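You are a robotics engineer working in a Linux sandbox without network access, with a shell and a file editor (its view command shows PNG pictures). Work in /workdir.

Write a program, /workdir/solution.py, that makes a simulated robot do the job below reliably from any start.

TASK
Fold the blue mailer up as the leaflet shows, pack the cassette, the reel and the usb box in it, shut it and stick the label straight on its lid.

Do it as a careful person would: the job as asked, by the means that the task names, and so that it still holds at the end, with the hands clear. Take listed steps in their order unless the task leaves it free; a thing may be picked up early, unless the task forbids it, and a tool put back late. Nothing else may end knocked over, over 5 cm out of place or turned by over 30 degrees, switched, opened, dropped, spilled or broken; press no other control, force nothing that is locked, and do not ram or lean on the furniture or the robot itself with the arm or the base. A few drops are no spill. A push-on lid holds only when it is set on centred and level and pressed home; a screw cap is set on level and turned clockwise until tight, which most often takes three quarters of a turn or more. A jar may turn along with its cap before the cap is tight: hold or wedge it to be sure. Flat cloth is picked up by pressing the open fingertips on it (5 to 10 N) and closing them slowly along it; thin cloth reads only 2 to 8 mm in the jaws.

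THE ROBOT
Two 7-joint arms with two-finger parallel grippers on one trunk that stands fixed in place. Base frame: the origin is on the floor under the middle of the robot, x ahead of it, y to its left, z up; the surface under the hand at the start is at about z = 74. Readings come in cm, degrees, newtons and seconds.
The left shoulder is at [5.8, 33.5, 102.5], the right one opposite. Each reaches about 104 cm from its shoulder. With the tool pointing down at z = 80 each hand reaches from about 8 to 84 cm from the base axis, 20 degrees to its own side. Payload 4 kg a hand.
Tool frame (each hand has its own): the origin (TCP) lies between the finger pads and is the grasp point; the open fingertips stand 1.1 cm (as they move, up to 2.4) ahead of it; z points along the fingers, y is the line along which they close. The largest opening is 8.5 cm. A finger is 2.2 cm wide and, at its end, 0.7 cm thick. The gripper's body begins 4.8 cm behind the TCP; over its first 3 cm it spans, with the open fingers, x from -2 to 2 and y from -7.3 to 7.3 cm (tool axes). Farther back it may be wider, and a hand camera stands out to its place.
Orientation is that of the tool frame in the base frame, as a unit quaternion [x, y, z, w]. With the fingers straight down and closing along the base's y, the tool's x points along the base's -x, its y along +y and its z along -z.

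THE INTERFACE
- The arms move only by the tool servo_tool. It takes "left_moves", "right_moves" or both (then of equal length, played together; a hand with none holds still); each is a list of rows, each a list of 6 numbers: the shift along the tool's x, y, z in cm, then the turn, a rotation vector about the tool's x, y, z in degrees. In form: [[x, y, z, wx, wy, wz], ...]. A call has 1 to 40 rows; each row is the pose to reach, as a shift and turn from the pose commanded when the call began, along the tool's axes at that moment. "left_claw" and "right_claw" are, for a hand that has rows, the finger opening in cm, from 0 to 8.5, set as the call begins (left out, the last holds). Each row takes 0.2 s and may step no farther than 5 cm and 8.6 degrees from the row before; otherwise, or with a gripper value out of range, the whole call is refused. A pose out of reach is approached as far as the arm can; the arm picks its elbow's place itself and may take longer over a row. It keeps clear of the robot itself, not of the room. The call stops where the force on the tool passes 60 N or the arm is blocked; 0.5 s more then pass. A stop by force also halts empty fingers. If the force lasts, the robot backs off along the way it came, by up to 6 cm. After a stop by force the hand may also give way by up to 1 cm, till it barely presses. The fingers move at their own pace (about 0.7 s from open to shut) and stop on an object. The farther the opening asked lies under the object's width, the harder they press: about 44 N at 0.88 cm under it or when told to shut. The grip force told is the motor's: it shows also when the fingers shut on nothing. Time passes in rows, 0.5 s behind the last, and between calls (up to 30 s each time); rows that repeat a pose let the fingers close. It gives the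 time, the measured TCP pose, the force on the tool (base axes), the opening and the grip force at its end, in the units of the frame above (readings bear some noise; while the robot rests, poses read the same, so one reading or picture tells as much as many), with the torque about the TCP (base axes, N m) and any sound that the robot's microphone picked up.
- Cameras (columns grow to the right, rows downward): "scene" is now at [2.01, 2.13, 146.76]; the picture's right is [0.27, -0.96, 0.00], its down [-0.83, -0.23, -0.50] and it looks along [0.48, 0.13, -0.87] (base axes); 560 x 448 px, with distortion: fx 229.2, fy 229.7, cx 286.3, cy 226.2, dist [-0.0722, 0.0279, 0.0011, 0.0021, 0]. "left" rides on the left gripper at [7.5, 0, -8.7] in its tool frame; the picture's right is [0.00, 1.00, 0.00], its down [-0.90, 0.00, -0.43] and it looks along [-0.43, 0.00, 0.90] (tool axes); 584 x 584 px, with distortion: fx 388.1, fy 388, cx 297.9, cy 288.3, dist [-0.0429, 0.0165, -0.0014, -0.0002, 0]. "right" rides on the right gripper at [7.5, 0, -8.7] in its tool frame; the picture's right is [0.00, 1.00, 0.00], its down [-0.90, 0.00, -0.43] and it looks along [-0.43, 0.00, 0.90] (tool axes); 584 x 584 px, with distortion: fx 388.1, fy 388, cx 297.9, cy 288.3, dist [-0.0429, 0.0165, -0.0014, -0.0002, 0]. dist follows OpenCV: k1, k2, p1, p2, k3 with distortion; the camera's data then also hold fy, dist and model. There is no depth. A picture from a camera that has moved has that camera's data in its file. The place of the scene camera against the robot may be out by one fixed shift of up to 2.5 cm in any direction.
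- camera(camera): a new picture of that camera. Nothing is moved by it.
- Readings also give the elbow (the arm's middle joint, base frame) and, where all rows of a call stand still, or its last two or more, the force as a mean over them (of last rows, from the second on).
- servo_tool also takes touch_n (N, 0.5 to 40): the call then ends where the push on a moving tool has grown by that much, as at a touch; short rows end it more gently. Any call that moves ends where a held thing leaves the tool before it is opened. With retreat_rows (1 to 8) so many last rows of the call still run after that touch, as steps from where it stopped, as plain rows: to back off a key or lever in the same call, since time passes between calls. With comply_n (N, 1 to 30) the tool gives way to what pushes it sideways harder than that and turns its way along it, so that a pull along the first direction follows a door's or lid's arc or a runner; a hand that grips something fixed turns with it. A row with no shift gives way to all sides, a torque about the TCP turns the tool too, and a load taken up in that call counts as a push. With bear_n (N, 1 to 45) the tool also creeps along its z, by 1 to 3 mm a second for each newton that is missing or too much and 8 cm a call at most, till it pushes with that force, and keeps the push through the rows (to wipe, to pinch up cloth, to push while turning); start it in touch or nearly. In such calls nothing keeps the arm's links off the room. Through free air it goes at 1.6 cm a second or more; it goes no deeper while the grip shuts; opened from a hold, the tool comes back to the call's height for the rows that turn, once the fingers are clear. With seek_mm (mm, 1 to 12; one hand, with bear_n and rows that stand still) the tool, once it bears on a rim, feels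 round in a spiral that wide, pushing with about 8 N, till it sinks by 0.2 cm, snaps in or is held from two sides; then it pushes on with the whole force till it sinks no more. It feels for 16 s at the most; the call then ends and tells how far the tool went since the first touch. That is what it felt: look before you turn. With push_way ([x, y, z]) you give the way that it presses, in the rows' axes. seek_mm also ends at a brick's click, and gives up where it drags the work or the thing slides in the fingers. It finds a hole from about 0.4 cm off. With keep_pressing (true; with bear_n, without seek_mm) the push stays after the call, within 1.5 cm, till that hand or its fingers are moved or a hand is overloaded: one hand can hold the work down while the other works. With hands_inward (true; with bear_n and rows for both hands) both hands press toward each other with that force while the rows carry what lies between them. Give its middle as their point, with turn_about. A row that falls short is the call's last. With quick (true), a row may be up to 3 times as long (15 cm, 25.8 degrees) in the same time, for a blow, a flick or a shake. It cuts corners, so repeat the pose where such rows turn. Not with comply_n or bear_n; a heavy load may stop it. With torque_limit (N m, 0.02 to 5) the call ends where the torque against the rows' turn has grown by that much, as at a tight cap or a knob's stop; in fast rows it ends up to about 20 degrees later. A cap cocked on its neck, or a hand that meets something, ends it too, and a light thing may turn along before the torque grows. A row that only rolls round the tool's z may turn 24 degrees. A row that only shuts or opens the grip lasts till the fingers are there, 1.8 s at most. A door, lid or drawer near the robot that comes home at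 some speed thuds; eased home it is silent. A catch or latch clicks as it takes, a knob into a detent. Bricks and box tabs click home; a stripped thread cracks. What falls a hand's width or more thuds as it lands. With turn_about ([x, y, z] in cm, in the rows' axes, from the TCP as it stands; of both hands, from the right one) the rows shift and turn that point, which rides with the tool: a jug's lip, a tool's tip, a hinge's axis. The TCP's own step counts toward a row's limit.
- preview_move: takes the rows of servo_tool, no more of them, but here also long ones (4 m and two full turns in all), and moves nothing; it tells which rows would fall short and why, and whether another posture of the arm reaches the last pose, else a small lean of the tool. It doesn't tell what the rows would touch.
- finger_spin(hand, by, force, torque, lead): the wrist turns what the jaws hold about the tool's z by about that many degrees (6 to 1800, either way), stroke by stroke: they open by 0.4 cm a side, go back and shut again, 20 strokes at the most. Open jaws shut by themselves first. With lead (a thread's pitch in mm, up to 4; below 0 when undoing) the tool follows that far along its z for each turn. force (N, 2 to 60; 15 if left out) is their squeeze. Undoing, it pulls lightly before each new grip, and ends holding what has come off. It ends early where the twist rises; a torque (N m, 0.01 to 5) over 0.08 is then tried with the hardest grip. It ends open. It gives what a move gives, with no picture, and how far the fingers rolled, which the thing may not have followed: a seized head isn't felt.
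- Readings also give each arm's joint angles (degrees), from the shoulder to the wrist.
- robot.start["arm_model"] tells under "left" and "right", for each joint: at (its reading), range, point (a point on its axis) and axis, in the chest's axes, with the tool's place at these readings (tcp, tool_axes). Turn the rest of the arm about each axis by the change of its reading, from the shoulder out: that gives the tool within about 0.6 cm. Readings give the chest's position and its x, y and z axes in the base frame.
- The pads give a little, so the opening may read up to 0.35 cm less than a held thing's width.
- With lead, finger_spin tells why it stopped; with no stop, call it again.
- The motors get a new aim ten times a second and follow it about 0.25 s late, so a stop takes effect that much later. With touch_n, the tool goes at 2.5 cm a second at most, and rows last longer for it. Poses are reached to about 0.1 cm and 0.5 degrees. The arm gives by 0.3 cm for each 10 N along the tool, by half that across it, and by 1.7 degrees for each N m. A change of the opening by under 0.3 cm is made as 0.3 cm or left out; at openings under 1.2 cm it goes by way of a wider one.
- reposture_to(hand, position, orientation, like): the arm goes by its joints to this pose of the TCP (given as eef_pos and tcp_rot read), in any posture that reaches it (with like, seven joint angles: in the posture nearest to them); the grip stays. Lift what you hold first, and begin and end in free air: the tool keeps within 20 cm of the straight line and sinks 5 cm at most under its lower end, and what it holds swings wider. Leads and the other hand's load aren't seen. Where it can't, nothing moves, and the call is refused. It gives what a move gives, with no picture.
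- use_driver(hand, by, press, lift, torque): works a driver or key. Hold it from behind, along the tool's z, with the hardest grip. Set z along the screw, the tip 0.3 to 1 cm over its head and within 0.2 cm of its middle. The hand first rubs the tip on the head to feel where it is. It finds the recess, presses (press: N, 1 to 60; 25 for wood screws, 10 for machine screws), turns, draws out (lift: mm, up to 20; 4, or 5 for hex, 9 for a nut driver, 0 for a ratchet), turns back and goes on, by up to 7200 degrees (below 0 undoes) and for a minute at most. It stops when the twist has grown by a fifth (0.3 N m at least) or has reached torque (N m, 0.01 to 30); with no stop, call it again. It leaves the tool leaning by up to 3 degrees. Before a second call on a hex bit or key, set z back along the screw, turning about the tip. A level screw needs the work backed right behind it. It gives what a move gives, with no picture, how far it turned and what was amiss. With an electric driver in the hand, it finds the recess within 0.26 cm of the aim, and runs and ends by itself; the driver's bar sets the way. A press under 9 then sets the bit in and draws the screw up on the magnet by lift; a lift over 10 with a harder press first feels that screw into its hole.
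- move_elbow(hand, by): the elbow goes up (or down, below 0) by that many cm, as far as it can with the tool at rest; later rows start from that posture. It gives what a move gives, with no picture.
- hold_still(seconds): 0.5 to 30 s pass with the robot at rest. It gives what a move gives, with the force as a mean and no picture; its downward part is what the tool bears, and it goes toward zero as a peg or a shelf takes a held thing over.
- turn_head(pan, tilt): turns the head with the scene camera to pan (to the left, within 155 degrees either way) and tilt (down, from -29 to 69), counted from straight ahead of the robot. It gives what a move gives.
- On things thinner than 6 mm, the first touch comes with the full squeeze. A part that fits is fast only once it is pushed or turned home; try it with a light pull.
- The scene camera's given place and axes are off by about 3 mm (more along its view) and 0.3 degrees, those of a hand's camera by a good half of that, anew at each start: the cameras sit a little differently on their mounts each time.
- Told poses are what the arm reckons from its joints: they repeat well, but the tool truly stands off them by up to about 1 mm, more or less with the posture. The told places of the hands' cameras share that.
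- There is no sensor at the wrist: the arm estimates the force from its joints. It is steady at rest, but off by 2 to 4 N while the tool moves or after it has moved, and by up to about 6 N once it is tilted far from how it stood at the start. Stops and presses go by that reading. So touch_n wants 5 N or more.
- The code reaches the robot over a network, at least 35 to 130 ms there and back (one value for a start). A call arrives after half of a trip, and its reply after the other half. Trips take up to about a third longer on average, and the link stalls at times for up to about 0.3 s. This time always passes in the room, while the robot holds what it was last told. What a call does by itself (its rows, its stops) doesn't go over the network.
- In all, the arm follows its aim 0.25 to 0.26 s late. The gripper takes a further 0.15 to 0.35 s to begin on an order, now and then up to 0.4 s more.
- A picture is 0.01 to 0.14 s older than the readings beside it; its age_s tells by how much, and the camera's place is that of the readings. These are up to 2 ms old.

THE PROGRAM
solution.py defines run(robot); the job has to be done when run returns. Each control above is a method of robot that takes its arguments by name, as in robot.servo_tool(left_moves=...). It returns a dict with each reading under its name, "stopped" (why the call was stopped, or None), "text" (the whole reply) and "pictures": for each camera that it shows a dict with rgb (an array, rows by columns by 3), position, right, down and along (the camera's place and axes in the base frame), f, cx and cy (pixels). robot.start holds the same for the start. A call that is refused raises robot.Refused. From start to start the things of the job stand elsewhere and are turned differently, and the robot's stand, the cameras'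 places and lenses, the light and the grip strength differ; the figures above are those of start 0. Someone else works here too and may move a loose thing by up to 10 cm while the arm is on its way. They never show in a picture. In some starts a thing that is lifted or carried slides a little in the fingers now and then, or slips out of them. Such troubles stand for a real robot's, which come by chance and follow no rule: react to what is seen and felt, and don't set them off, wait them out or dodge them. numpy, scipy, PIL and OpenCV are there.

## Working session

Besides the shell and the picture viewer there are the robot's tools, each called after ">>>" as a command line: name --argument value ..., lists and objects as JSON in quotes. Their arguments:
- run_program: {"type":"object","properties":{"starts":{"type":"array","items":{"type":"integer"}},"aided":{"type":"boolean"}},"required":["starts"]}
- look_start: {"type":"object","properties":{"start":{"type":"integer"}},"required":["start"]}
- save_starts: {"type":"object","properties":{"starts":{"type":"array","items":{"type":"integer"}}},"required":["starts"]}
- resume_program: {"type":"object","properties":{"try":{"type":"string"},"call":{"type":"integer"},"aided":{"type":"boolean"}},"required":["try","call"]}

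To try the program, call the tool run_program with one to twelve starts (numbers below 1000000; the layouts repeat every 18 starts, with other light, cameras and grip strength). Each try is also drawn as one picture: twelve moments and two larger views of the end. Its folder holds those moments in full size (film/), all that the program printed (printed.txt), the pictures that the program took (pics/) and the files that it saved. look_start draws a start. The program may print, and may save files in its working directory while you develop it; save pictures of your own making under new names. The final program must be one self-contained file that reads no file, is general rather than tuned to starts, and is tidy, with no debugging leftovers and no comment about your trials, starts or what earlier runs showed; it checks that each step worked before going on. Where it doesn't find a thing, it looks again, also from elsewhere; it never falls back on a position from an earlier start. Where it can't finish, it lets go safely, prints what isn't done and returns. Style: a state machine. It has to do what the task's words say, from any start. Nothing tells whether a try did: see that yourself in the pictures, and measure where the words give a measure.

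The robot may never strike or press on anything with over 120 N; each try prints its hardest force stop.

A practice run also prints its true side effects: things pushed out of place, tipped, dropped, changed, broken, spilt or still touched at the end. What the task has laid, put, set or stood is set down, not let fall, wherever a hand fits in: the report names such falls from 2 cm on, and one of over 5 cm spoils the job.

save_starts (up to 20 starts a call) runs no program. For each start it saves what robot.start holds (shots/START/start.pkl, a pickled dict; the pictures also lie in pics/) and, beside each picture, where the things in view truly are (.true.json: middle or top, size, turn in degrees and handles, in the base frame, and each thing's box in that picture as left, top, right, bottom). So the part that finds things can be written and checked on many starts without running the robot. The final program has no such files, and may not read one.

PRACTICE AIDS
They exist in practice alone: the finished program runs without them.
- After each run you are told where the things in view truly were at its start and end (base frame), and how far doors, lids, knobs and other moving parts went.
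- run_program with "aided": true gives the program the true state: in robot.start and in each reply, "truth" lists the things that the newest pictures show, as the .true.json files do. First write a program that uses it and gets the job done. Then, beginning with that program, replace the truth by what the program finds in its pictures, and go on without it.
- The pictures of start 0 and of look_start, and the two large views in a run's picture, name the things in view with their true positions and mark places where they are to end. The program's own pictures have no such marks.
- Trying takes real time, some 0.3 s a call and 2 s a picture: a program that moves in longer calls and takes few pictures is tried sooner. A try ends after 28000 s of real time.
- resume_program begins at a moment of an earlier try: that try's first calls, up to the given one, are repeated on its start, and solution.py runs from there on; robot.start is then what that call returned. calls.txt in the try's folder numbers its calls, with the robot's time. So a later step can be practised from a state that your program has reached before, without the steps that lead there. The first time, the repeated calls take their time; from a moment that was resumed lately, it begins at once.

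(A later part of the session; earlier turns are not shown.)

View /workdir/pics/m_scene0.png

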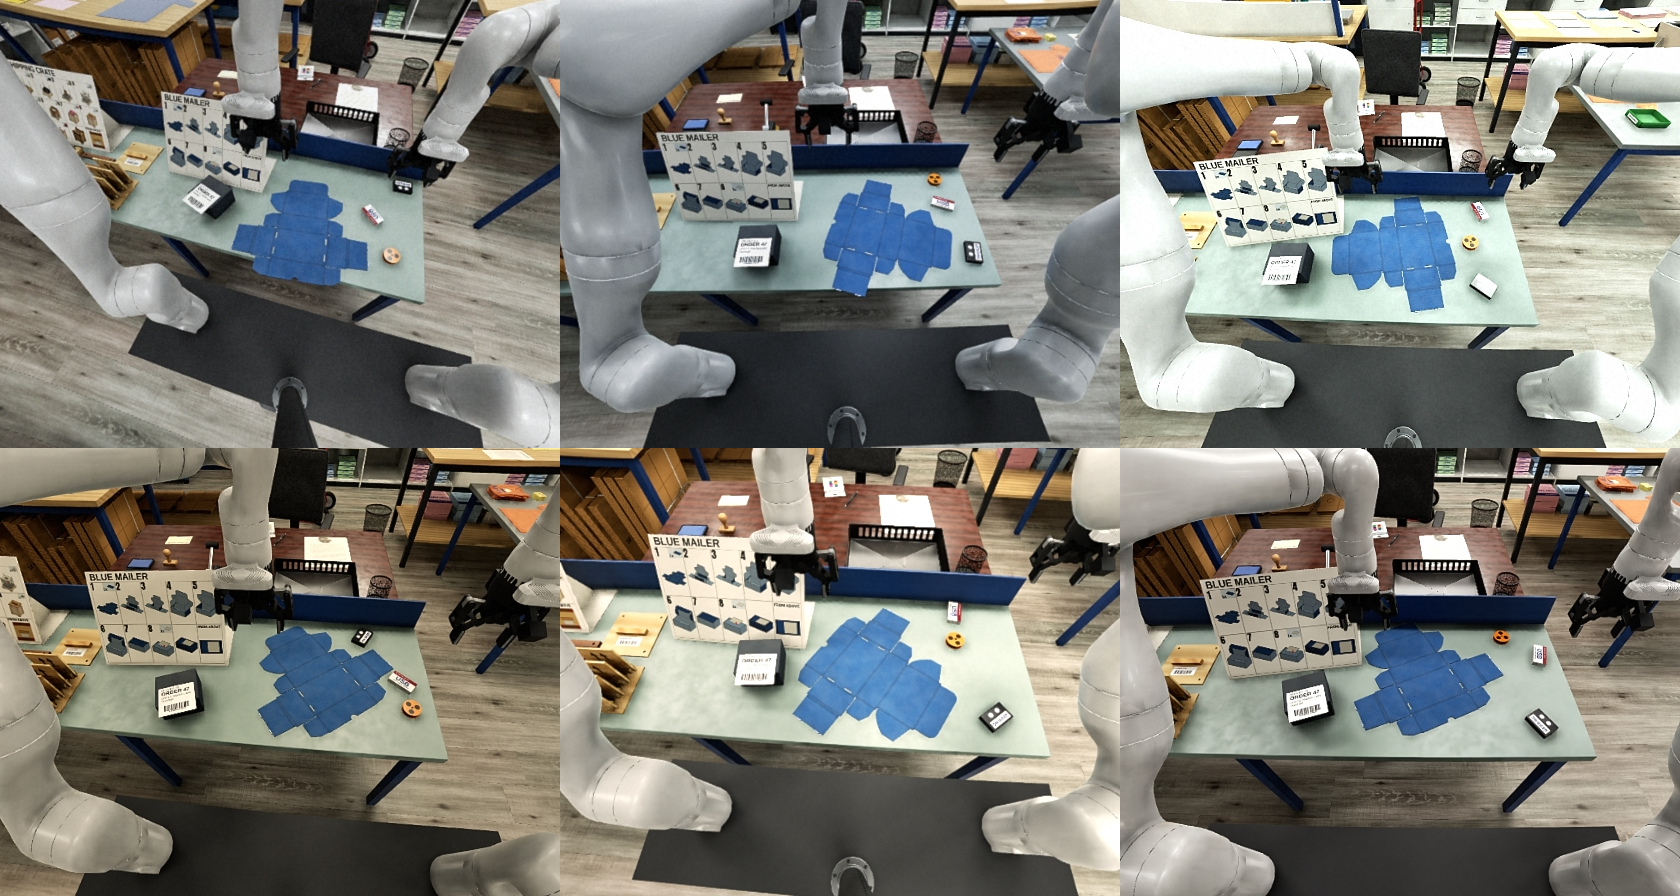

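View /workdir/pics/m_scene1.png

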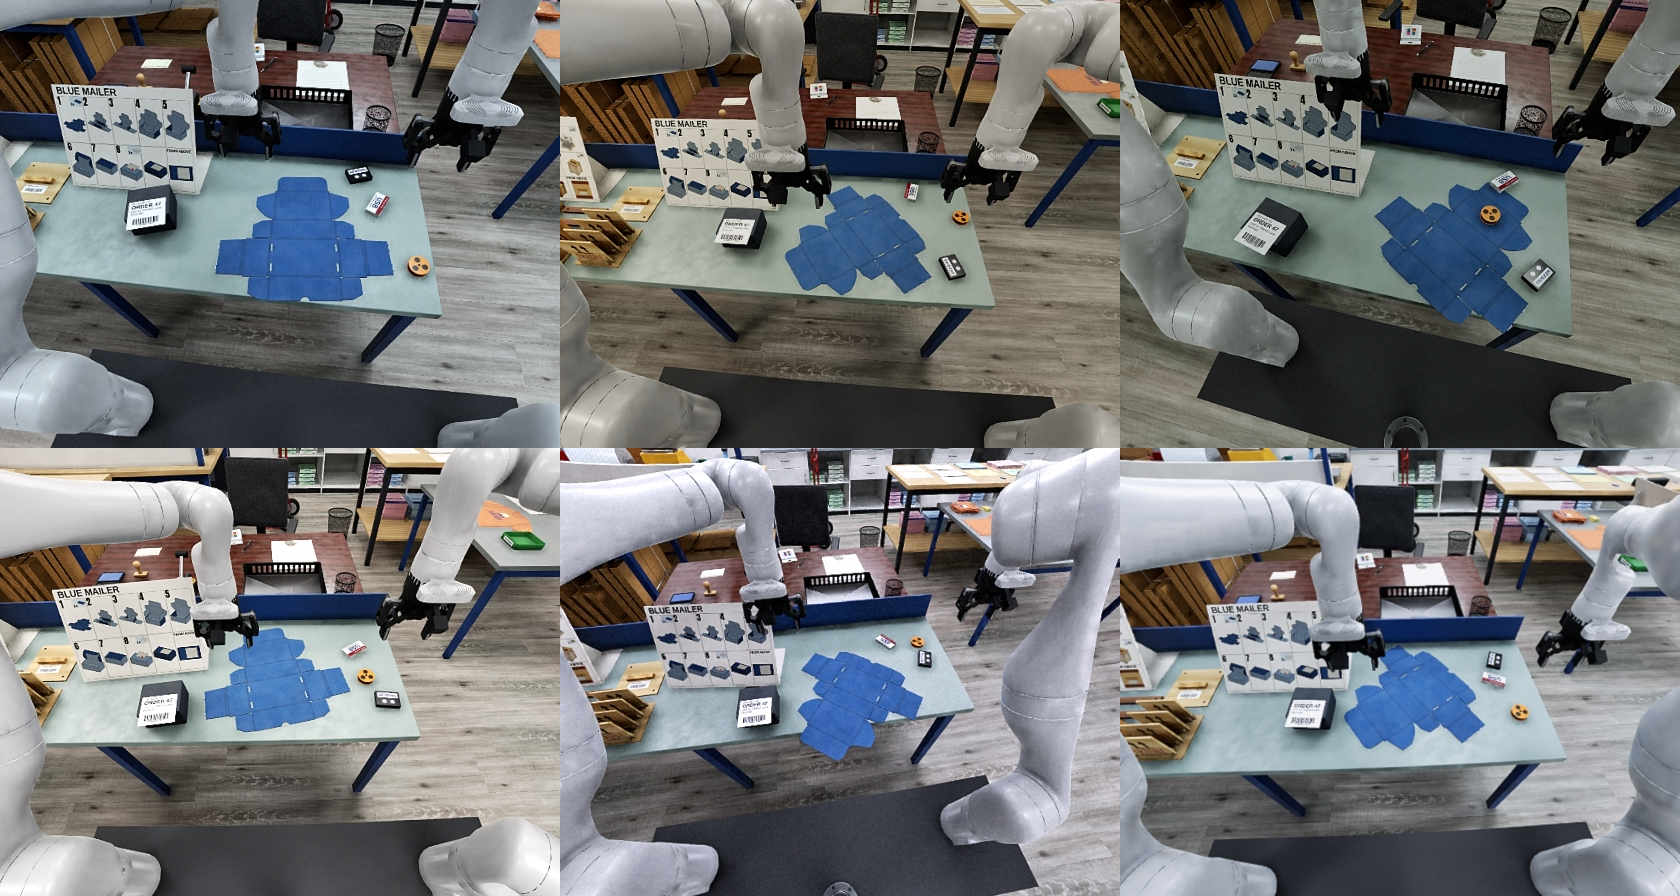

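View /workdir/pics/m_scene2.png

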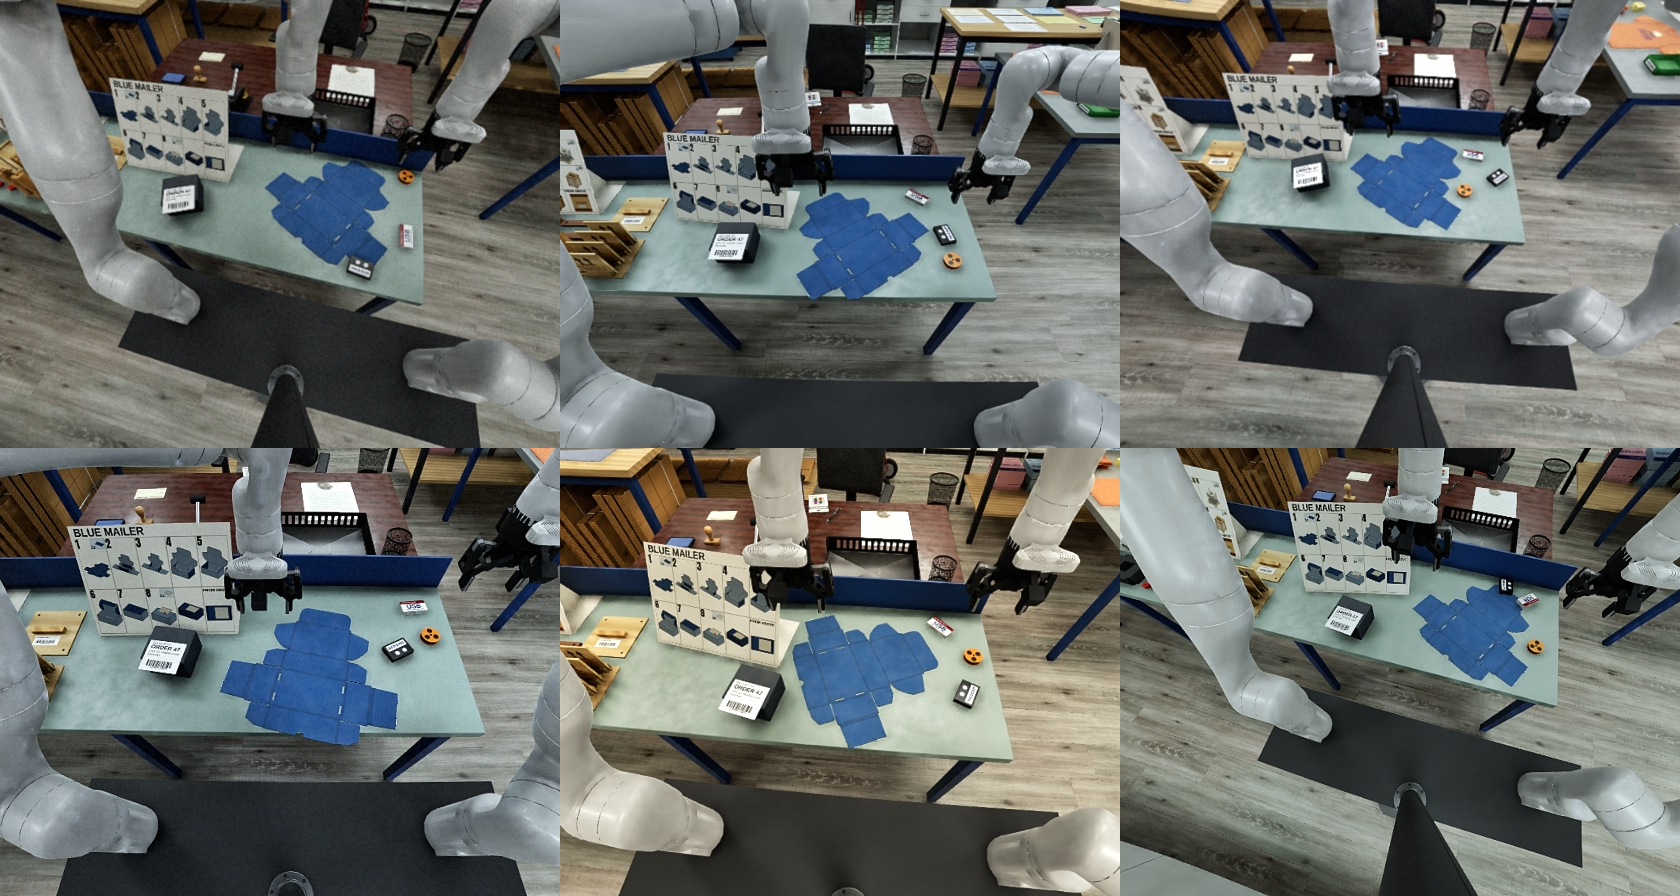

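```bash
mkdir -p /workdir/dev && cd /workdir/dev && cat > lib0.py <<'EOF'
import math, time
import numpy as np
import cv2
from scipy.spatial.transform import Rotation as Rot

def A(*v): return np.array(v, float)
def unit(v):
    v = np.asarray(v, float); return v / np.linalg.norm(v)
CAM_AT = A(7.5, 0, -8.7)
CAM_R = np.array([[0, 1, 0], [-0.9023, 0, -0.4311], [-0.4311, 0, 0.9023]]).T  # columns: right, down, along (tool axes)

def frame(z, y):
    z = unit(z); y = np.asarray(y, float); y = unit(y - z * (y @ z))
    return np.column_stack([np.cross(y, z), y, z])

class Bot:
    def __init__(self, robot):
        self.r = robot
        self.last = robot.start
        self.cmd = {h: self.meas(h) for h in ('left', 'right')}
    def meas(self, h):
        return np.array(self.last[h + '_eef_pos'], float), Rot.from_quat(self.last[h + '_tcp_rot']).as_matrix()
    def interp(self, a, b, step=4.0, turn=7.0, n=None):
        rv = Rot.from_matrix(a[1].T @ b[1]).as_rotvec()
        if n is None:
            n = max(1, int(math.ceil(max(np.linalg.norm(b[0] - a[0]) / step, np.degrees(np.linalg.norm(rv)) / turn))))
        return [(a[0] + (b[0] - a[0]) * k / n, a[1] @ Rot.from_rotvec(rv * k / n).as_matrix()) for k in range(1, n + 1)]
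    def rows(self, h, poses):
        p0, R0 = self.cmd[h]
        return [[round(float(v), 4) for v in (*(R0.T @ (p - p0)), *np.degrees(Rot.from_matrix(R0.T @ R).as_rotvec()))] for p, R in poses]
    def play(self, paths, claws=None, **kw):
        n = max(len(v) for v in paths.values())
        paths = {h: v + [v[-1]] * (n - len(v)) for h, v in paths.items()}
        for i in range(0, n, 20):
            a = {h + '_moves': self.rows(h, v[i:i + 20]) for h, v in paths.items()}
            if claws and i == 0:
                a.update({h + '_claw': float(w) for h, w in claws.items() if w is not None})
            self.last = self.r.servo_tool(**a, **kw)
            if self.last['stopped']:
                print('STOP', self.last['stopped'])
                for h in paths: self.cmd[h] = self.meas(h)
                return self.last
            for h, v in paths.items(): self.cmd[h] = v[i:i + 20][-1]
        return self.last
    def go(self, h, p, R=None, claw=None, step=4.0, turn=7.0, hold=0, **kw):
        R = self.cmd[h][1] if R is None else R
        path = self.interp(self.cmd[h], (np.array(p, float), R), step, turn)
        return self.play({h: path + [path[-1]] * hold}, {h: claw}, **kw)
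    def cam_pose(self, eye, target, right):
        al = unit(np.array(target, float) - eye); r = np.array(right, float); r = unit(r - al * (r @ al))
        C = np.column_stack([r, np.cross(al, r), al])
        R = C @ CAM_R.T
        return np.array(eye, float) - R @ CAM_AT, R
    def pic(self, c):
        self.last = self.r.camera(camera=c)
        return self.last['pictures'][c]
EOF
cat > e1.py <<'EOF'
def run(robot):
    b = Bot(robot)
    for t in robot.start['truth']: print(t)
    r = b.go('left', b.cmd['left'][0] + A(0, 0, 1))
    print(r.keys()); print(r['text']); print(list(r['pictures']))
    print(r.get('truth'))
    # leaflet close-ups (start 8: leaflet at 58.9, 48.3, 87.3)
    b.go('right', A(45, -35, 105))
    for y in (48.3, 34, 42, 54, 62):
        for z, dist in (((87, 36),) if y == 48.3 else ((92, 17), (82, 17))):
            tgt = A(58 + (z - 87) * 0.3, y, z)
            eye = tgt + unit(A(-0.85, 0, 0.53)) * dist
            p, R = b.cam_pose(eye, tgt, A(0, 1, 0))
            print(p, R[:, 2])
            r = b.go('left', p, R, hold=2)
            print(b.meas('left')[0], r['left_joint angles'])
            pc = b.pic('left')
            cv2.imwrite(f'leaf_{y}_{z}.png', pc['rgb'][::-1, ::-1, ::-1])
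EOF
cat lib0.py e1.py > ../solution.py; python3 - <<'EOF'
import pickle,cv2,numpy as np
im=cv2.imread('/workdir/shots/15/pics/000_scene.png')[70:195,60:250]
cv2.imwrite('/workdir/pics/leaf.png',cv2.resize(im,None,fx=7,fy=7,interpolation=cv2.INTER_CUBIC))
EOF
```

```text
(no output)
```

View /workdir/pics/leaf.png

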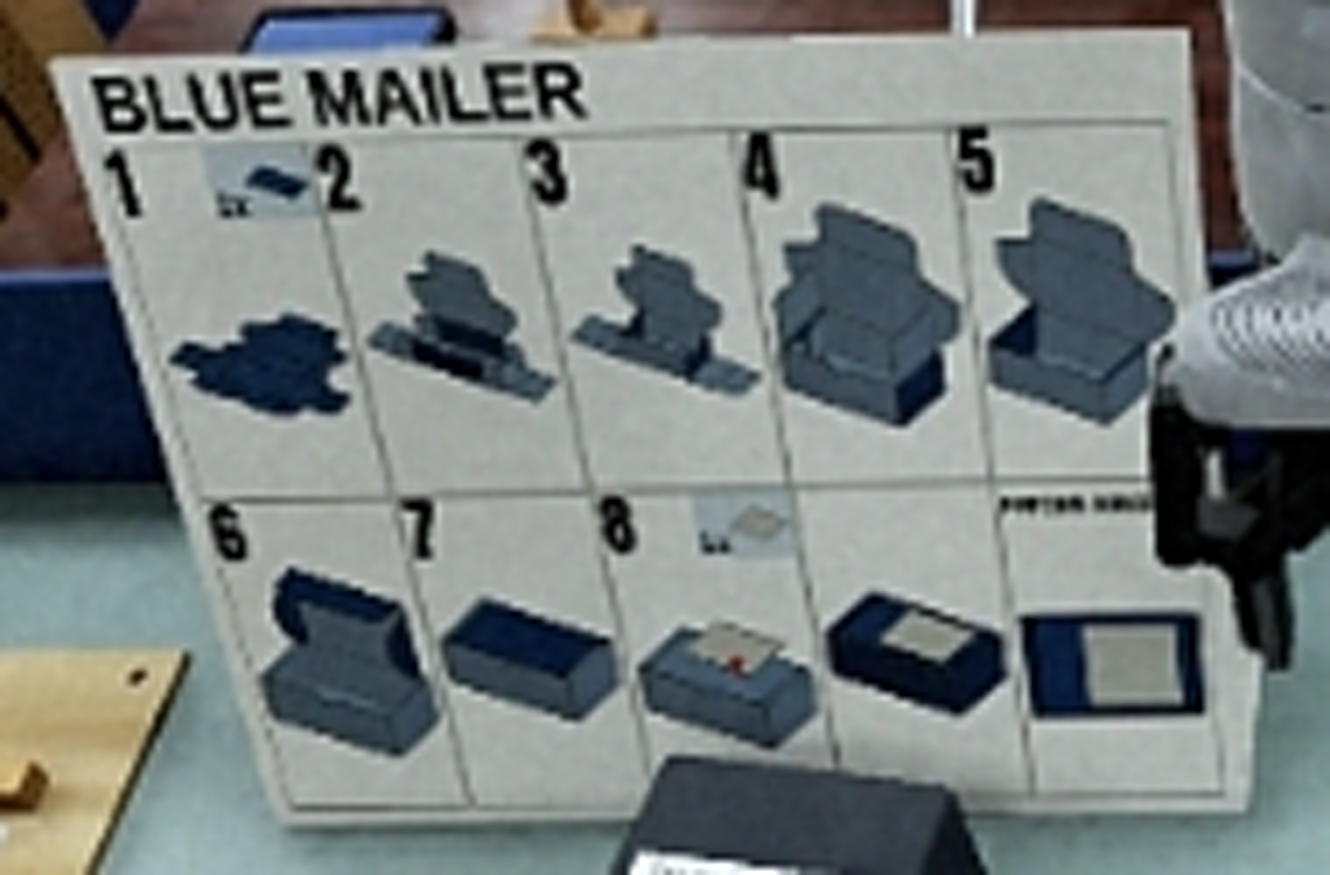

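>>> run_program --starts '[8]' --aided true

```text
start 8: the program ran to its end; ended at 24 s after 20 calls; force stops 0; side effects: none; picture: runs/002_start8/film.png
truly, at the start (base frame, cm): blue mailer middle [36.6, -1.1, 74.1], turned -123.0 degrees; cassette middle [36.4, -25.2, 74.8], turned 143.0 degrees; blue mailer inside top [36.9, -1.4, 74.3], turned -123.0 degrees; reel middle [51.7, -11.4, 75.1], turned -133.0 degrees; usb box middle [64.9, -14.7, 75.0], turned 138.0 degrees; label middle [29.2, 46.1, 81.5], turned -103.0 degrees; blue mailer right lid wing middle [45.7, -19.6, 74.1], turned to 0.0 degrees (shut 90.0, open 0.0); blue mailer left inner wall middle [47.2, 15.5, 74.1], turned to 0.0 degrees (shut 90.0, open 0.0); blue mailer tuck flap middle [58.5, -15.2, 74.1], turned to -0.0 degrees (shut 90.0, open 0.0); blue mailer left wall top middle [45.3, 12.5, 74.1], turned to -0.0 degrees (shut 90.0, open 0.0); blue mailer lid middle [51.4, -10.7, 74.1], turned to -0.0 degrees (shut 90.0, open 0.0); blue mailer right back ear middle [37.8, -15.6, 74.1], turned to 0.0 degrees (shut 90.0, open 0.0); blue mailer left outer wall middle [43.4, 9.5, 74.1], turned to -0.0 degrees (shut 90.0, open 0.0); blue mailer left front ear middle [35.4, 13.3, 74.1], turned to -0.0 degrees (shut 90.0, open 0.0); blue mailer back wall middle [44.1, -6.0, 74.1], turned to -0.0 degrees (shut 90.0, open 0.0); leaflet middle [58.9, 48.3, 87.3], turned -88.0 degrees
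truly, at the end (base frame, cm): blue mailer middle [36.6, -1.1, 74.1], turned -123.0 degrees; cassette middle [36.4, -25.2, 74.8], turned 143.0 degrees; blue mailer inside top [36.9, -1.4, 74.3], turned -123.0 degrees; reel middle [51.7, -11.4, 75.1], turned -133.0 degrees; usb box middle [64.9, -14.7, 75.0], turned 138.0 degrees; label middle [29.2, 46.1, 81.5], turned -103.0 degrees; leaflet middle [58.9, 48.3, 87.3], turned -88.0 degrees; label feeder middle [32.8, 45.3, 77.7], turned -103.0 degrees; side panel middle [40.5, 87.0, 80.0], turned -90.0 degrees; crate top middle [54.0, 88.5, 75.0], turned -90.0 degrees; side panel middle [36.5, 87.0, 80.0], turned -90.0 degrees; side panel middle [32.5, 87.0, 80.0], turned -90.0 degrees; panel holder middle [34.5, 87.0, 75.3], turned -90.0 degrees; blue mailer right lid wing middle [45.7, -19.6, 74.1], turned to 0.0 degrees (shut 90.0, open 0.0); side panel middle [28.5, 87.0, 80.0], turned -90.0 degrees; blue mailer right back ear middle [37.8, -15.6, 74.1], turned to 0.0 degrees (shut 90.0, open 0.0)
truly, parts that move: blue mailer right lid wing turns from 90 (shut) to 0 (open) degrees: 0 at the start, 0 to 0 on the way, 0 at the end; blue mailer left inner wall turns from 90 (shut) to 0 (open) degrees: 0 at the start, 0 to 0 on the way, 0 at the end; blue mailer tuck flap turns from 90 (shut) to 0 (open) degrees: -0 at the start, -0 to -0 on the way, -0 at the end; blue mailer left wall top turns from 90 (shut) to 0 (open) degrees: -0 at the start, -0 to -0 on the way, -0 at the end; blue mailer lid turns from 90 (shut) to 0 (open) degrees: -0 at the start, -0 to -0 on the way, -0 at the end; blue mailer right back ear turns from 90 (shut) to 0 (open) degrees: 0 at the start, 0 to 0 on the way, 0 at the end;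 blue mailer left outer wall turns from 90 (shut) to 0 (open) degrees: -0 at the start, -0 to -0 on the way, -0 at the end; blue mailer left front ear turns from 90 (shut) to 0 (open) degrees: -0 at the start, -0 to -0 on the way, -0 at the end
 [-0.54, -0.84, 0.0], 'pivot': [46.8, -7.7, 74.1], 'now': -0.0, 'shut_open': [90.0, 0.0]}, {'name': 'blue mailer right back ear', 'centre': [37.8, -15.6, 74.1], 'handles': [[36.4, -17.0, 74.1]], 'moves': 'turns', 'axis': [-0.84, 0.54, 0.0], 'pivot': [39.3, -13.6, 74.1], 'now': 0.0, 'shut_open': [90.0, 0.0]}, {'name': 'blue mailer left wall top', 'centre': [45.3, 12.5, 74.1], 'moves': 'turns', 'axis': [0.84, -0.54, 0.0], 'pivot': [45.1, 12.2, 74.1], 'now': -0.0, 'shut_open': [90.0, 0.0]}, {'name': 'blue mailer left outer wall', 'centre': [43.4, 9.5, 74.1], 'moves': 'turns', 'axis': [0.84, -0.54, 0.0], 'pivot': [41.6, 6.7, 74.1], 'now': -0.0, 'shut_open': [90.0, 0.0]}, {'name': 'blue mailer back wall', 'centre': [44.1, -6.0, 74.1], 'moves': 'turns', 'axis': [-0.54, -0.84, 0.0], 'pivot': [41.3, -4.2, 74.2], 'now': -0.0, 'shut_open': [90.0, 0.0]}, {'name': 'leaflet', 'centre': [58.9, 48.3, 87.3], 'size': [42.0, 19.3, 26.5], 'yaw': -88.0, 'tilt': 0, 'foot_top_z': [74.0, 100.5]}, {'name': 'blue mailer left front ear', 'centre': [35.4, 13.3, 74.1], 'handles': [[36.8, 14.7, 74.1]], 'moves': 'turns', 'axis': [0.84, -0.54, 0.0], 'pivot': [33.9, 11.3, 74.1], 'now': -0.0, 'shut_open': [90.0, 0.0]}]
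[ 38.45281342  48.3        102.74330928] [ 0.53755893  0.         -0.84322174]
[ 38.48  48.3  102.76] [-122.1, 36.7, -115.1, 125.4, 40.5, 42.8, 168.6]
[56.07542823 34.         97.69038475] [ 0.53755893  0.         -0.84322174]
[56.07 33.96 97.69] [-51.4, 26.2, -66.9, 115.3, 59.4, 31.9, 127.9]
[53.07542823 34.         87.69038475] [ 0.53755893  0.         -0.84322174]
[53.08 34.   87.7 ] [-37.4, 30.5, -47.4, 129.0, 104.8, 22.1, 81.9]
[56.07542823 42.         97.69038475] [ 0.53755893  0.         -0.84322174]
[56.05 41.97 97.71] [-66.3, 32.9, -74.2, 113.3, 59.3, 33.8, 140.2]
[53.07542823 42.         87.69038475] [ 0.53755893  0.         -0.84322174]
[53.1  41.96 87.67] [-52.4, 32.5, -48.9, 126.7, 100.9, 15.8, 98.9]
[56.07542823 54.         97.69038475] [ 0.53755893  0.         -0.84322174]
[56.1  53.98 97.73] [-79.5, 45.0, -80.3, 104.9, 58.6, 41.4, 159.1]
[53.07542823 54.         87.69038475] [ 0.53755893  0.         -0.84322174]
[53.04 54.   87.71] [-76.0, 45.7, -63.6, 117.1, 77.1, 23.6, 143.2]
[56.07542823 62.         97.69038475] [ 0.53755893  0.         -0.84322174]
[56.11 62.   97.72] [-83.5, 52.8, -82.6, 95.8, 57.9, 48.4, 171.3]
[53.07542823 62.         87.69038475] [ 0.53755893  0.         -0.84322174]
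[53.11 61.95 87.72] [-84.7, 56.2, -71.7, 107.5, 70.3, 33.7, 162.7]
```

```bash
cd /workdir; ls runs/002_start8 runs/002_start8/*/ | head -80; cat runs/002_start8/calls.txt | cut -c1-200 | head; sed -n 17,45p runs/002_start8/printed.txt | cut -c1-400
```

```text
runs/002_start8:
calls.txt
film
film.png
leaf_34_82.png
leaf_34_92.png
leaf_42_82.png
leaf_42_92.png
leaf_48.3_87.png
leaf_54_82.png
leaf_54_92.png
leaf_62_82.png
leaf_62_92.png
pics
printed.txt
solution.py

runs/002_start8/film/:
00_0s.png
01_0s.png
02_7s.png
03_7s.png
04_7s.png
05_14s.png
06_14s.png
07_20s.png
08_20s.png
09_20s.png
10_24s.png
11_24s.png

runs/002_start8/pics/:
000_left.json
000_left.png
000_right.json
000_right.png
000_scene.json
000_scene.png
005_left.json
005_left.png
007_left.json
007_left.png
009_left.json
009_left.png
012_left.json
012_left.png
014_left.json
014_left.png
016_left.json
016_left.png
019_left.json
019_left.png
021_left.json
021_left.png
023_left.json
023_left.png
1 1.3 s servo_tool
2 2.7 s servo_tool
3 7.0 s servo_tool
4 7.1 s camera
5 9.4 s servo_tool
6 9.6 s camera
7 11.6 s servo_tool
8 11.7 s camera
9 14.0 s servo_tool
10 14.1 s camera
dict_keys(['stopped', 'text', 'time_s', 'left_eef_pos', 'left_tcp_rot', 'left_wrist_force', 'left_torque', 'left_gripper_width', 'left_grip_force', 'left_joint angles', 'left_elbow', 'right_eef_pos', 'right_tcp_rot', 'right_wrist_force', 'right_torque', 'right_gripper_width', 'right_grip_force', 'right_joint angles', 'right_elbow', "left joints allow a turn about the tool's z of", 'chest position'
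time_s: 1.3
left_eef_pos: [49.25, 22.81, 105.83]
left_tcp_rot: [0.0, 1.0, -0.001, 0.0]
left_wrist_force: [1.0, 1.3, -2.0]
left_torque: [-0.26, 0.15, -0.07]
left_gripper_width: 8.53
left_grip_force: 0.0
left_joint angles: [-2.7, 20.5, -23.0, 80.8, 7.9, 80.3, 159.7]
left_elbow: [20.39, 34.3, 141.99]
right_eef_pos: [49.43, -22.59, 104.5]
right_tcp_rot: [0.0, 1.0, 0.0, 0.001]
right_wrist_force: [0.1, -0.2, -0.1]
right_torque: [0.03, 0.01, 0.0]
right_gripper_width: 8.53
right_grip_force: 0.1
right_joint angles: [-25.2, 33.1, -66.5, 81.6, 30.2, 84.6, 139.5]
right_elbow: [25.9, -43.4, 138.1]
left joints allow a turn about the tool's z of: [20.0, -360.0]
chest position: [-0.02, 0.0, 102.48]
chest axes: [[1.0, 0.0, 0.0], [0.0, 1.0, 0.0], [0.0, 0.0, 1.0]]
head pan, tilt: [13.0, 59.8]
[]
[{'name': 'blue mailer', 'centre': [36.6, -1.1, 74.1], 'size': [18.6, 11.3, 0.3], 'yaw': -123.0, 'tilt': 0, 'foot_top_z': [74.0, 74.3]}, {'name': 'cassette', 'centre': [36.4, -25.2, 74.8], 'size': [7.4, 5.2, 1.6], 'yaw': 143.0, 'tilt': 0, 'foot_top_z': [74.0, 75.6]}, {'name': 'blue mailer inside', 'top': [36.9, -1.4, 74.3], 'size': [14.2, 8.6], 'yaw': -123.0}, {'name': 'reel', 'centre': [51.7, -11
[ 38.45281342  48.3        102.74330928] [ 0.53755893  0.         -0.84322174]
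[ 38.48  48.3  102.76] [-122.1, 36.7, -115.1, 125.4, 40.5, 42.8, 168.6]
[56.07542823 34.         97.69038475] [ 0.53755893  0.         -0.84322174]
[56.07 33.96 97.69] [-51.4, 26.2, -66.9, 115.3, 59.4, 31.9, 127.9]
[53.07542823 34.         87.69038475] [ 0.53755893  0.         -0.84322174]
```

```bash
cd /workdir/runs/002_start8; python3 -c "
import cv2,numpy as np
a=[cv2.imread(f'leaf_{y}_92.png')[100:] for y in (62,54,42,34)]
b=[cv2.imread(f'leaf_{y}_82.png')[100:] for y in (62,54,42,34)]
cv2.imwrite('/workdir/pics/leaf.png',np.vstack([np.hstack(a),np.hstack(b)]))
"
```

```text
(no output)
```

View /workdir/pics/leaf.png

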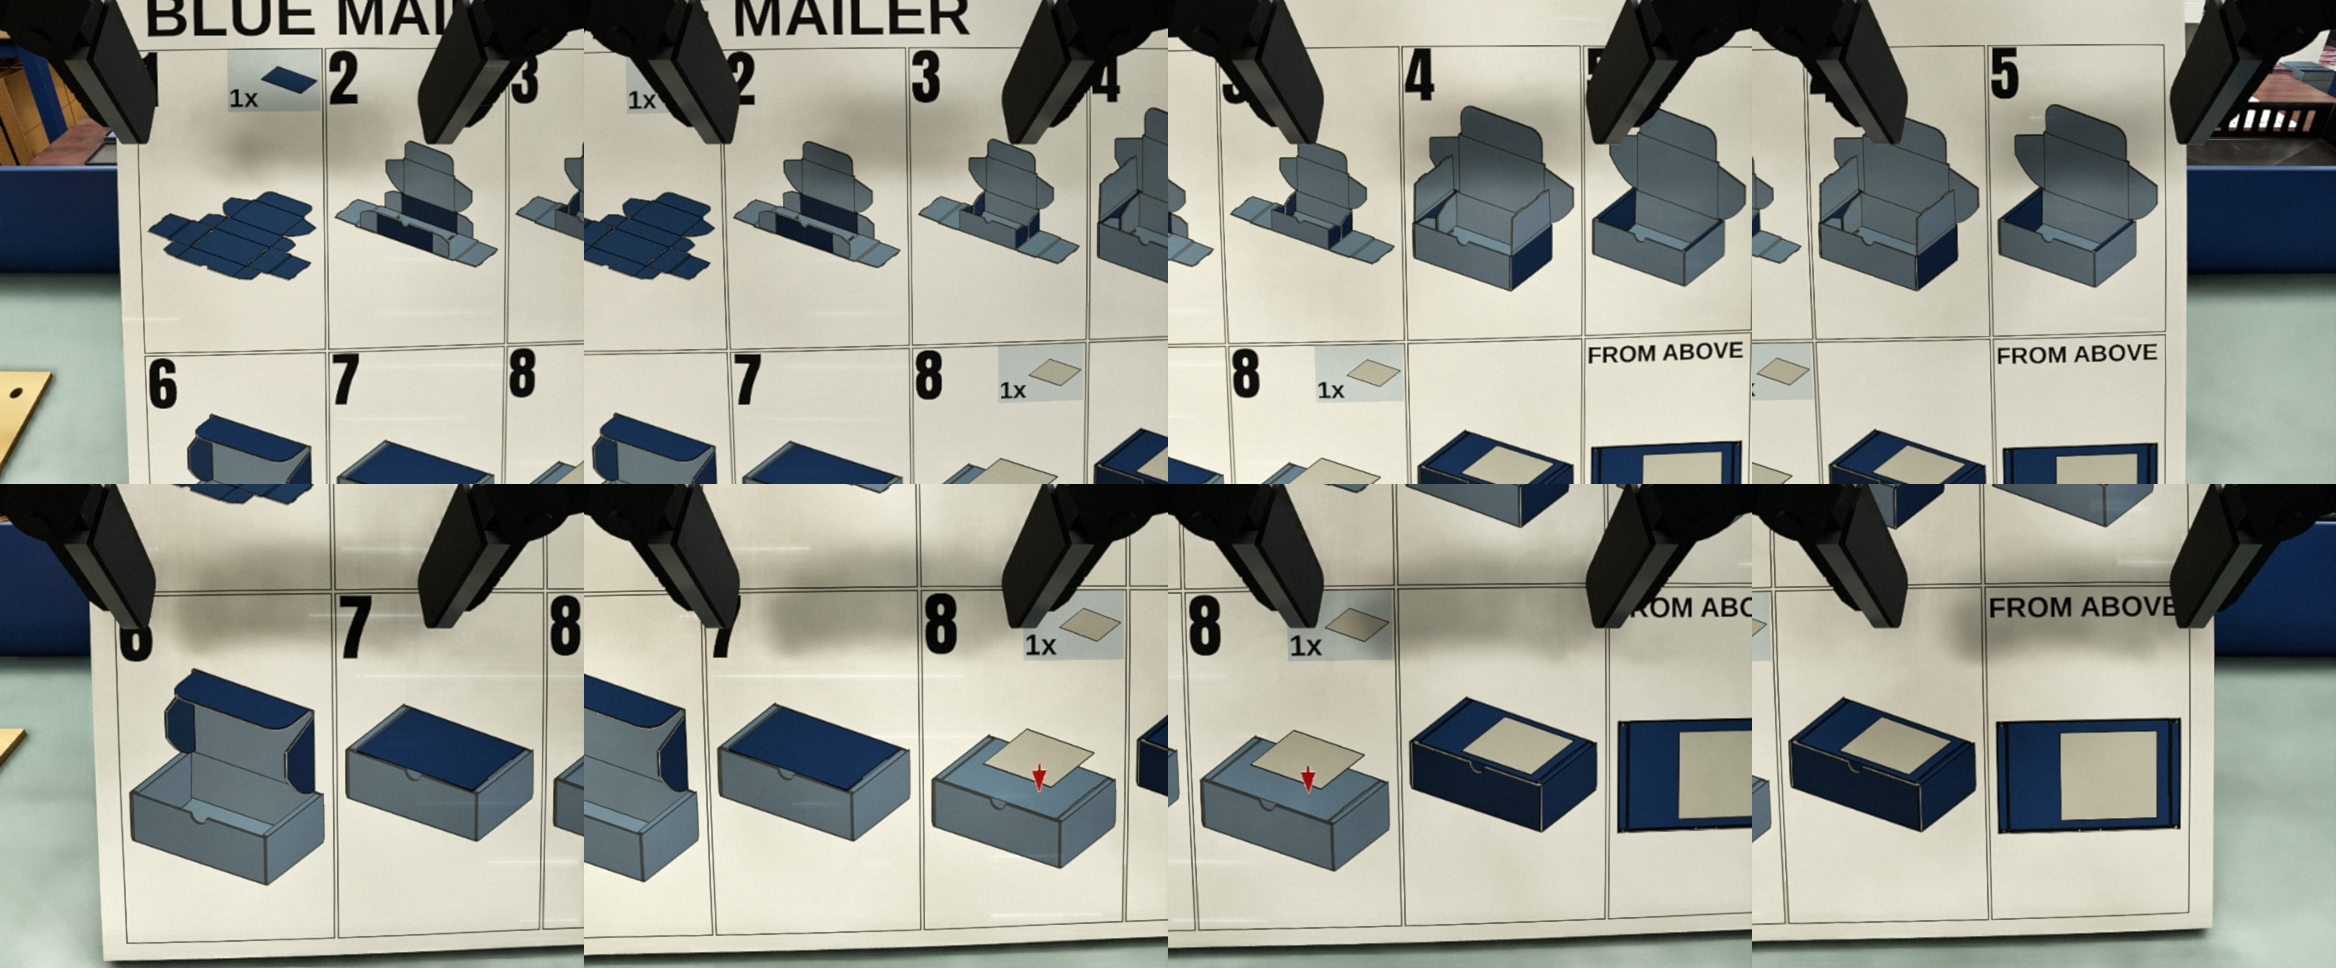

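```bash
cd /workdir; cat > dev/geo.py <<'EOF'
import json, numpy as np, collections
D=collections.defaultdict(lambda: collections.defaultdict(list))
for s in range(18):
    T={}
    for c in ['scene','left','right']:
        for t in json.load(open(f'shots/{s}/pics/000_{c}.true.json'))['things']:
            T[t['name']]=t
    m=T['blue mailer']; c=np.array(m['centre']); a=np.radians(m['yaw'])
    # refine yaw by symmetric axis
    best=[]
    for n,t in T.items():
        if n in('blue mailer lid','blue mailer tuck flap'):
            d=np.array(t['centre'])-c; best.append(np.arctan2(d[1],d[0])-np.pi/2)
    if best: a=a+np.mean([(b-a+np.pi)%(2*np.pi)-np.pi for b in best])*0.7
    R=np.array([[np.cos(a),-np.sin(a),0],[np.sin(a),np.cos(a),0],[0,0,1]])
    c[2]=74
    for n,t in T.items():
        if 'moves' in t:
            D[n]['c'].append(R.T@(t['centre']-c)); D[n]['p'].append(R.T@(t['pivot']-c)); D[n]['a'].append(R.T@t['axis'])
            if 'handles' in t: D[n]['h'].append(R.T@(t['handles'][0]-c))
            D[n]['so']=[t['shut_open']]
np.set_printoptions(precision=2,suppress=True)
for n in sorted(D): print(n[12:].ljust(18),len(D[n]['c']),{k:np.mean(v,0) for k,v in D[n].items()})
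EOF
python3 dev/geo.py | sed 's/array//g'
cd dev; cat > e2.py <<'EOF'
import pickle
def run(robot):
    b = Bot(robot)
    T = {t['name']: t for t in robot.start['truth']}
    m = T['blue mailer']; a = math.radians(m['yaw']); c = A(*m['centre'][:2], 74)
    Rm = Rot.from_euler('z', a).as_matrix()
    out = []
    b.go('left', A(35, 40, 105))
    for (x, y, h) in ((0, 8, 42), (0, 0, 22), (16, 0, 18), (-14, 0, 18), (9, -8, 16), (-9, -8, 16), (9, 12, 16), (-9, 12, 16), (6, 23, 18), (-6, 23, 18)):
        tgt = c + Rm @ A(x, y, 0)
        p, R = b.cam_pose(tgt + A(0, 0, h), tgt, A(0, 1, 0))
        b.go('right', p + A(2,0,0), R, hold=2, claw=8.5)
        out.append(b.pic('right'))
    b.go('right', A(40, -35, 100))
    l = A(*T['label']['centre'])
    for d in (A(-3, 0, 19), A(-3, -14, 14), A(-14, 0, 14)):
        p, R = b.cam_pose(l + d, l, A(0, 1, 0))
        b.go('left', p, R, hold=2)
        out.append(b.pic('left'))
    pickle.dump((T, out), open('views.pkl', 'wb'))
EOF
cat lib0.py e2.py > ../solution.py
```

```text
back wall          15 {'c': ([0.  , 8.91, 0.15]), 'p': ([0.01, 5.63, 0.16]), 'a': ([1., 0., 0.]), 'so': ([90.,  0.])}
front wall         11 {'c': ([-0.01, -8.88,  0.15]), 'p': ([-0.01, -5.66,  0.15]), 'a': ([-1., -0.,  0.]), 'so': ([90.,  0.])}
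left back ear      9 {'c': ([-11.52,   8.77,   0.13]), 'p': ([-9.  ,  8.96,  0.13]), 'a': ([-0.,  1.,  0.]), 'h': ([-13.46,   8.38,   0.13]), 'so': ([90.,  0.])}
left front ear     15 {'c': ([-11.49,  -8.79,   0.15]), 'p': ([-8.98, -9.  ,  0.15]), 'a': ([-0.,  1.,  0.]), 'h': ([-13.42,  -8.4 ,   0.15]), 'so': ([90.,  0.])}
left inner wall    10 {'c': ([-19.7 ,  -0.03,   0.14]), 'p': ([-16.51,  -0.01,   0.14]), 'a': ([0., 1., 0.]), 'h': ([-22.13,  -0.03,   0.14]), 'so': ([90.,  0.])}
left lid wing      11 {'c': ([-10.63,  17.65,   0.15]), 'p': ([-8.21, 17.46,  0.15]), 'a': ([0., 1., 0.]), 'h': ([-13.01,  18.76,   0.15]), 'so': ([90.,  0.])}
left outer wall    14 {'c': ([-12.62,  -0.02,   0.14]), 'p': ([-9.33, -0.02,  0.14]), 'a': ([-0.,  1.,  0.]), 'so': ([90.,  0.])}
left wall top      13 {'c': ([-16.19,  -0.03,   0.13]), 'p': ([-15.84,  -0.04,   0.13]), 'a': ([0., 1., 0.]), 'so': ([90.,  0.])}
lid                12 {'c': ([-0.  , 17.64,  0.16]), 'p': ([-0.  , 12.14,  0.16]), 'a': ([ 1., -0.,  0.]), 'so': ([90.,  0.])}
right back ear     10 {'c': ([11.49,  8.77,  0.15]), 'p': ([8.98, 8.98, 0.15]), 'a': ([ 0., -1.,  0.]), 'h': ([13.4 ,  8.4 ,  0.15]), 'so': ([90.,  0.])}
right front ear    7 {'c': ([11.52, -8.74,  0.14]), 'p': ([ 8.99, -8.98,  0.14]), 'a': ([ 0., -1.,  0.]), 'h': ([13.46, -8.37,  0.14]), 'so': ([90.,  0.])}
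right inner wall   8 {'c': ([19.72,  0.03,  0.12]), 'p': ([16.5 ,  0.02,  0.12]), 'a': ([ 0., -1.,  0.]), 'h': ([22.13,  0.06,  0.12]), 'so': ([90.,  0.])}
right lid wing     10 {'c': ([10.58, 17.66,  0.16]), 'p': ([ 8.15, 17.5 ,  0.16]), 'a': ([ 0., -1.,  0.]), 'h': ([12.98, 18.78,  0.16]), 'so': ([90.,  0.])}
right outer wall   10 {'c': ([12.61,  0.02,  0.15]), 'p': ([ 9.33, -0.01,  0.16]), 'a': ([ 0., -1.,  0.]), 'so': ([90.,  0.])}
right wall top     10 {'c': ([16.19,  0.02,  0.14]), 'p': ([15.82,  0.03,  0.14]), 'a': ([ 0., -1.,  0.]), 'so': ([90.,  0.])}
tuck flap          6 {'c': ([ 0.01, 26.01,  0.1 ]), 'p': ([ 0.03, 23.06,  0.1 ]), 'a': ([ 1., -0.,  0.]), 'h': ([ 0.02, 28.1 ,  0.1 ]), 'so': ([90.,  0.])}
```

>>> run_program --starts '[6]' --aided true

```text
start 6: the program ran to its end; ended at 36 s after 28 calls; force stops 0; side effects: none; picture: runs/003_start6/film.png
truly, at the start (base frame, cm): blue mailer middle [45.4, 0.3, 74.1], turned -85.0 degrees; cassette middle [76.5, -14.7, 74.8], turned -70.0 degrees; blue mailer inside top [45.8, 0.3, 74.3], turned -85.0 degrees; reel middle [45.3, -29.3, 74.8], turned -78.0 degrees; usb box middle [64.8, -19.9, 74.8], turned 152.0 degrees; label middle [50.0, 43.0, 81.5], turned -73.0 degrees; blue mailer left back ear middle [53.0, 12.6, 74.1], turned to 0.0 degrees (shut 90.0, open 0.0); blue mailer left outer wall middle [44.2, 12.9, 74.1], turned to -0.0 degrees (shut 90.0, open 0.0); blue mailer left wall top middle [43.8, 16.4, 74.1], turned to 0.0 degrees (shut 90.0, open 0.0); blue mailer left lid wing middle [61.9, 12.6, 74.1], turned to 0.0 degrees (shut 90.0, open 0.0); blue mailer left inner wall middle [43.5, 19.9, 74.1], turned to 0.0 degrees (shut 90.0, open 0.0);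 blue mailer back wall middle [54.2, 1.2, 74.1], turned to -0.0 degrees (shut 90.0, open 0.0); blue mailer right inner wall middle [47.2, -19.3, 74.1], turned to 0.0 degrees (shut 90.0, open 0.0); blue mailer lid middle [62.9, 2.0, 74.1], turned to -0.0 degrees (shut 90.0, open 0.0); blue mailer right wall top middle [46.9, -15.8, 74.1], turned to 0.0 degrees (shut 90.0, open 0.0); blue mailer left front ear middle [35.5, 10.9, 74.1], turned to -0.0 degrees (shut 90.0, open 0.0)
truly, at the end (base frame, cm): blue mailer middle [45.4, 0.3, 74.1], turned -85.0 degrees; cassette middle [76.5, -14.7, 74.8], turned -70.0 degrees; blue mailer inside top [45.8, 0.3, 74.3], turned -85.0 degrees; reel middle [45.3, -29.3, 74.8], turned -78.0 degrees; usb box middle [64.8, -19.9, 74.8], turned 152.0 degrees; label middle [50.0, 43.0, 81.5], turned -73.0 degrees; label feeder middle [53.6, 44.1, 77.7], turned -73.0 degrees; blue mailer left inner wall middle [43.5, 19.9, 74.1], turned to 0.0 degrees (shut 90.0, open 0.0); leaflet middle [73.0, 55.0, 87.3], turned -90.0 degrees; blue mailer left wall top middle [43.8, 16.4, 74.1], turned to 0.0 degrees (shut 90.0, open 0.0); blue mailer left outer wall middle [44.2, 12.9, 74.1], turned to -0.0 degrees (shut 90.0, open 0.0); blue mailer left back ear middle [53.0, 12.6, 74.1], turned to 0.0 degrees (shut 90.0, open 0.0); blue mailer right inner wall middle [47.2, -19.3, 74.1], turned to 0.0 degrees (shut 90.0, open 0.0); blue mailer left front ear middle [35.5, 10.9, 74.1], turned to -0.0 degrees (shut 90.0, open 0.0); blue mailer left lid wing middle [61.9, 12.6, 74.1], turned to 0.0 degrees (shut 90.0, open 0.0); blue mailer right front ear middle [37.7, -12.0, 74.1], turned to -0.0 degrees (shut 90.0, open 0.0)
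truly, parts that move: blue mailer left back ear turns from 90 (shut) to 0 (open) degrees: 0 at the start, 0 to 0 on the way, 0 at the end; blue mailer left outer wall turns from 90 (shut) to 0 (open) degrees: -0 at the start, -0 to -0 on the way, -0 at the end; blue mailer left wall top turns from 90 (shut) to 0 (open) degrees: 0 at the start, 0 to 0 on the way, 0 at the end; blue mailer left lid wing turns from 90 (shut) to 0 (open) degrees: 0 at the start, 0 to 0 on the way, 0 at the end; blue mailer left inner wall turns from 90 (shut) to 0 (open) degrees: 0 at the start, 0 to 0 on the way, 0 at the end; blue mailer back wall turns from 90 (shut) to 0 (open) degrees: -0 at the start, -0 to -0 on the way, -0 at the end; blue mailer right inner wall turns from 90 (shut) to 0 (open) degrees: 0 at the start, 0 to 0 on the way, 0 at the end; blue mailer lid turns from 90 (shut) to 0 (open) degrees: -0 at the start, -0 to -0 on the way, -0 at the end
```

```bash
cd /workdir; cat > dev/ortho.py <<'EOF'
import pickle, numpy as np, cv2
def proj(pc,P):
    d=P-pc['position']; z=d@pc['along']; x=d@pc['right']/z; y=d@pc['down']/z
    k1,k2,p1,p2,k3=pc['dist']; r2=x*x+y*y; f=1+k1*r2+k2*r2*r2+k3*r2**3
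    xd=x*f+2*p1*x*y+p2*(r2+2*x*x); yd=y*f+p1*(r2+2*y*y)+2*p2*x*y
    return np.stack([pc['f']*xd+pc['cx'],pc['fy']*yd+pc['cy']],-1),z,r2
if __name__=='__main__':
    T,out=pickle.load(open('runs/003_start6/views.pkl','rb'))
    c=np.array([45.4,0.3,74.3]); a=np.radians(-84.5)
    S=30
    X,Y=np.meshgrid(np.arange(-25*S,25*S)/S,np.arange(31*S,-14*S,-1)/S)
    P=np.stack([c[0]+X*np.cos(a)-Y*np.sin(a),c[1]+X*np.sin(a)+Y*np.cos(a),X*0+c[2]],-1)
    best=np.full(X.shape,1e9); im=np.zeros(X.shape+(3,),np.uint8)
    for pc in out[:10]:
        uv,z,r2=proj(pc,P); uv=uv.astype(np.float32)
        w=cv2.remap(pc['rgb'],uv[...,0],uv[...,1],cv2.INTER_CUBIC)
        ok=(uv[...,0]>2)&(uv[...,0]<581)&(uv[...,1]>2)&((uv[...,1]<335)|((uv[...,1]<500)&(abs(uv[...,0]-297)<125)))&(z>0)&(r2<1.5)
        cost=np.where(ok,z*(1+r2),1e9); m=cost<best; im[m]=w[m]; best[m]=cost[m]
    im=im[...,::-1].copy()
    for x in range(-24,25,2):
        cv2.line(im,((x+25)*S,0),((x+25)*S,8),(0,0,255)); cv2.putText(im,str(x),((x+25)*S-8,22),0,0.4,(0,0,255))
    for y in range(-12,31,2):
        cv2.line(im,(0,(31-y)*S),(8,(31-y)*S),(0,0,255)); cv2.putText(im,str(y),(10,(31-y)*S+4),0,0.4,(0,0,255))
    cv2.imwrite('pics/ortho.png',im)
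    cv2.imwrite('pics/lab.png',np.hstack([p['rgb'][...,::-1] for p in out[10:]]))
EOF
python3 dev/ortho.py
```

```text
(no output)
```

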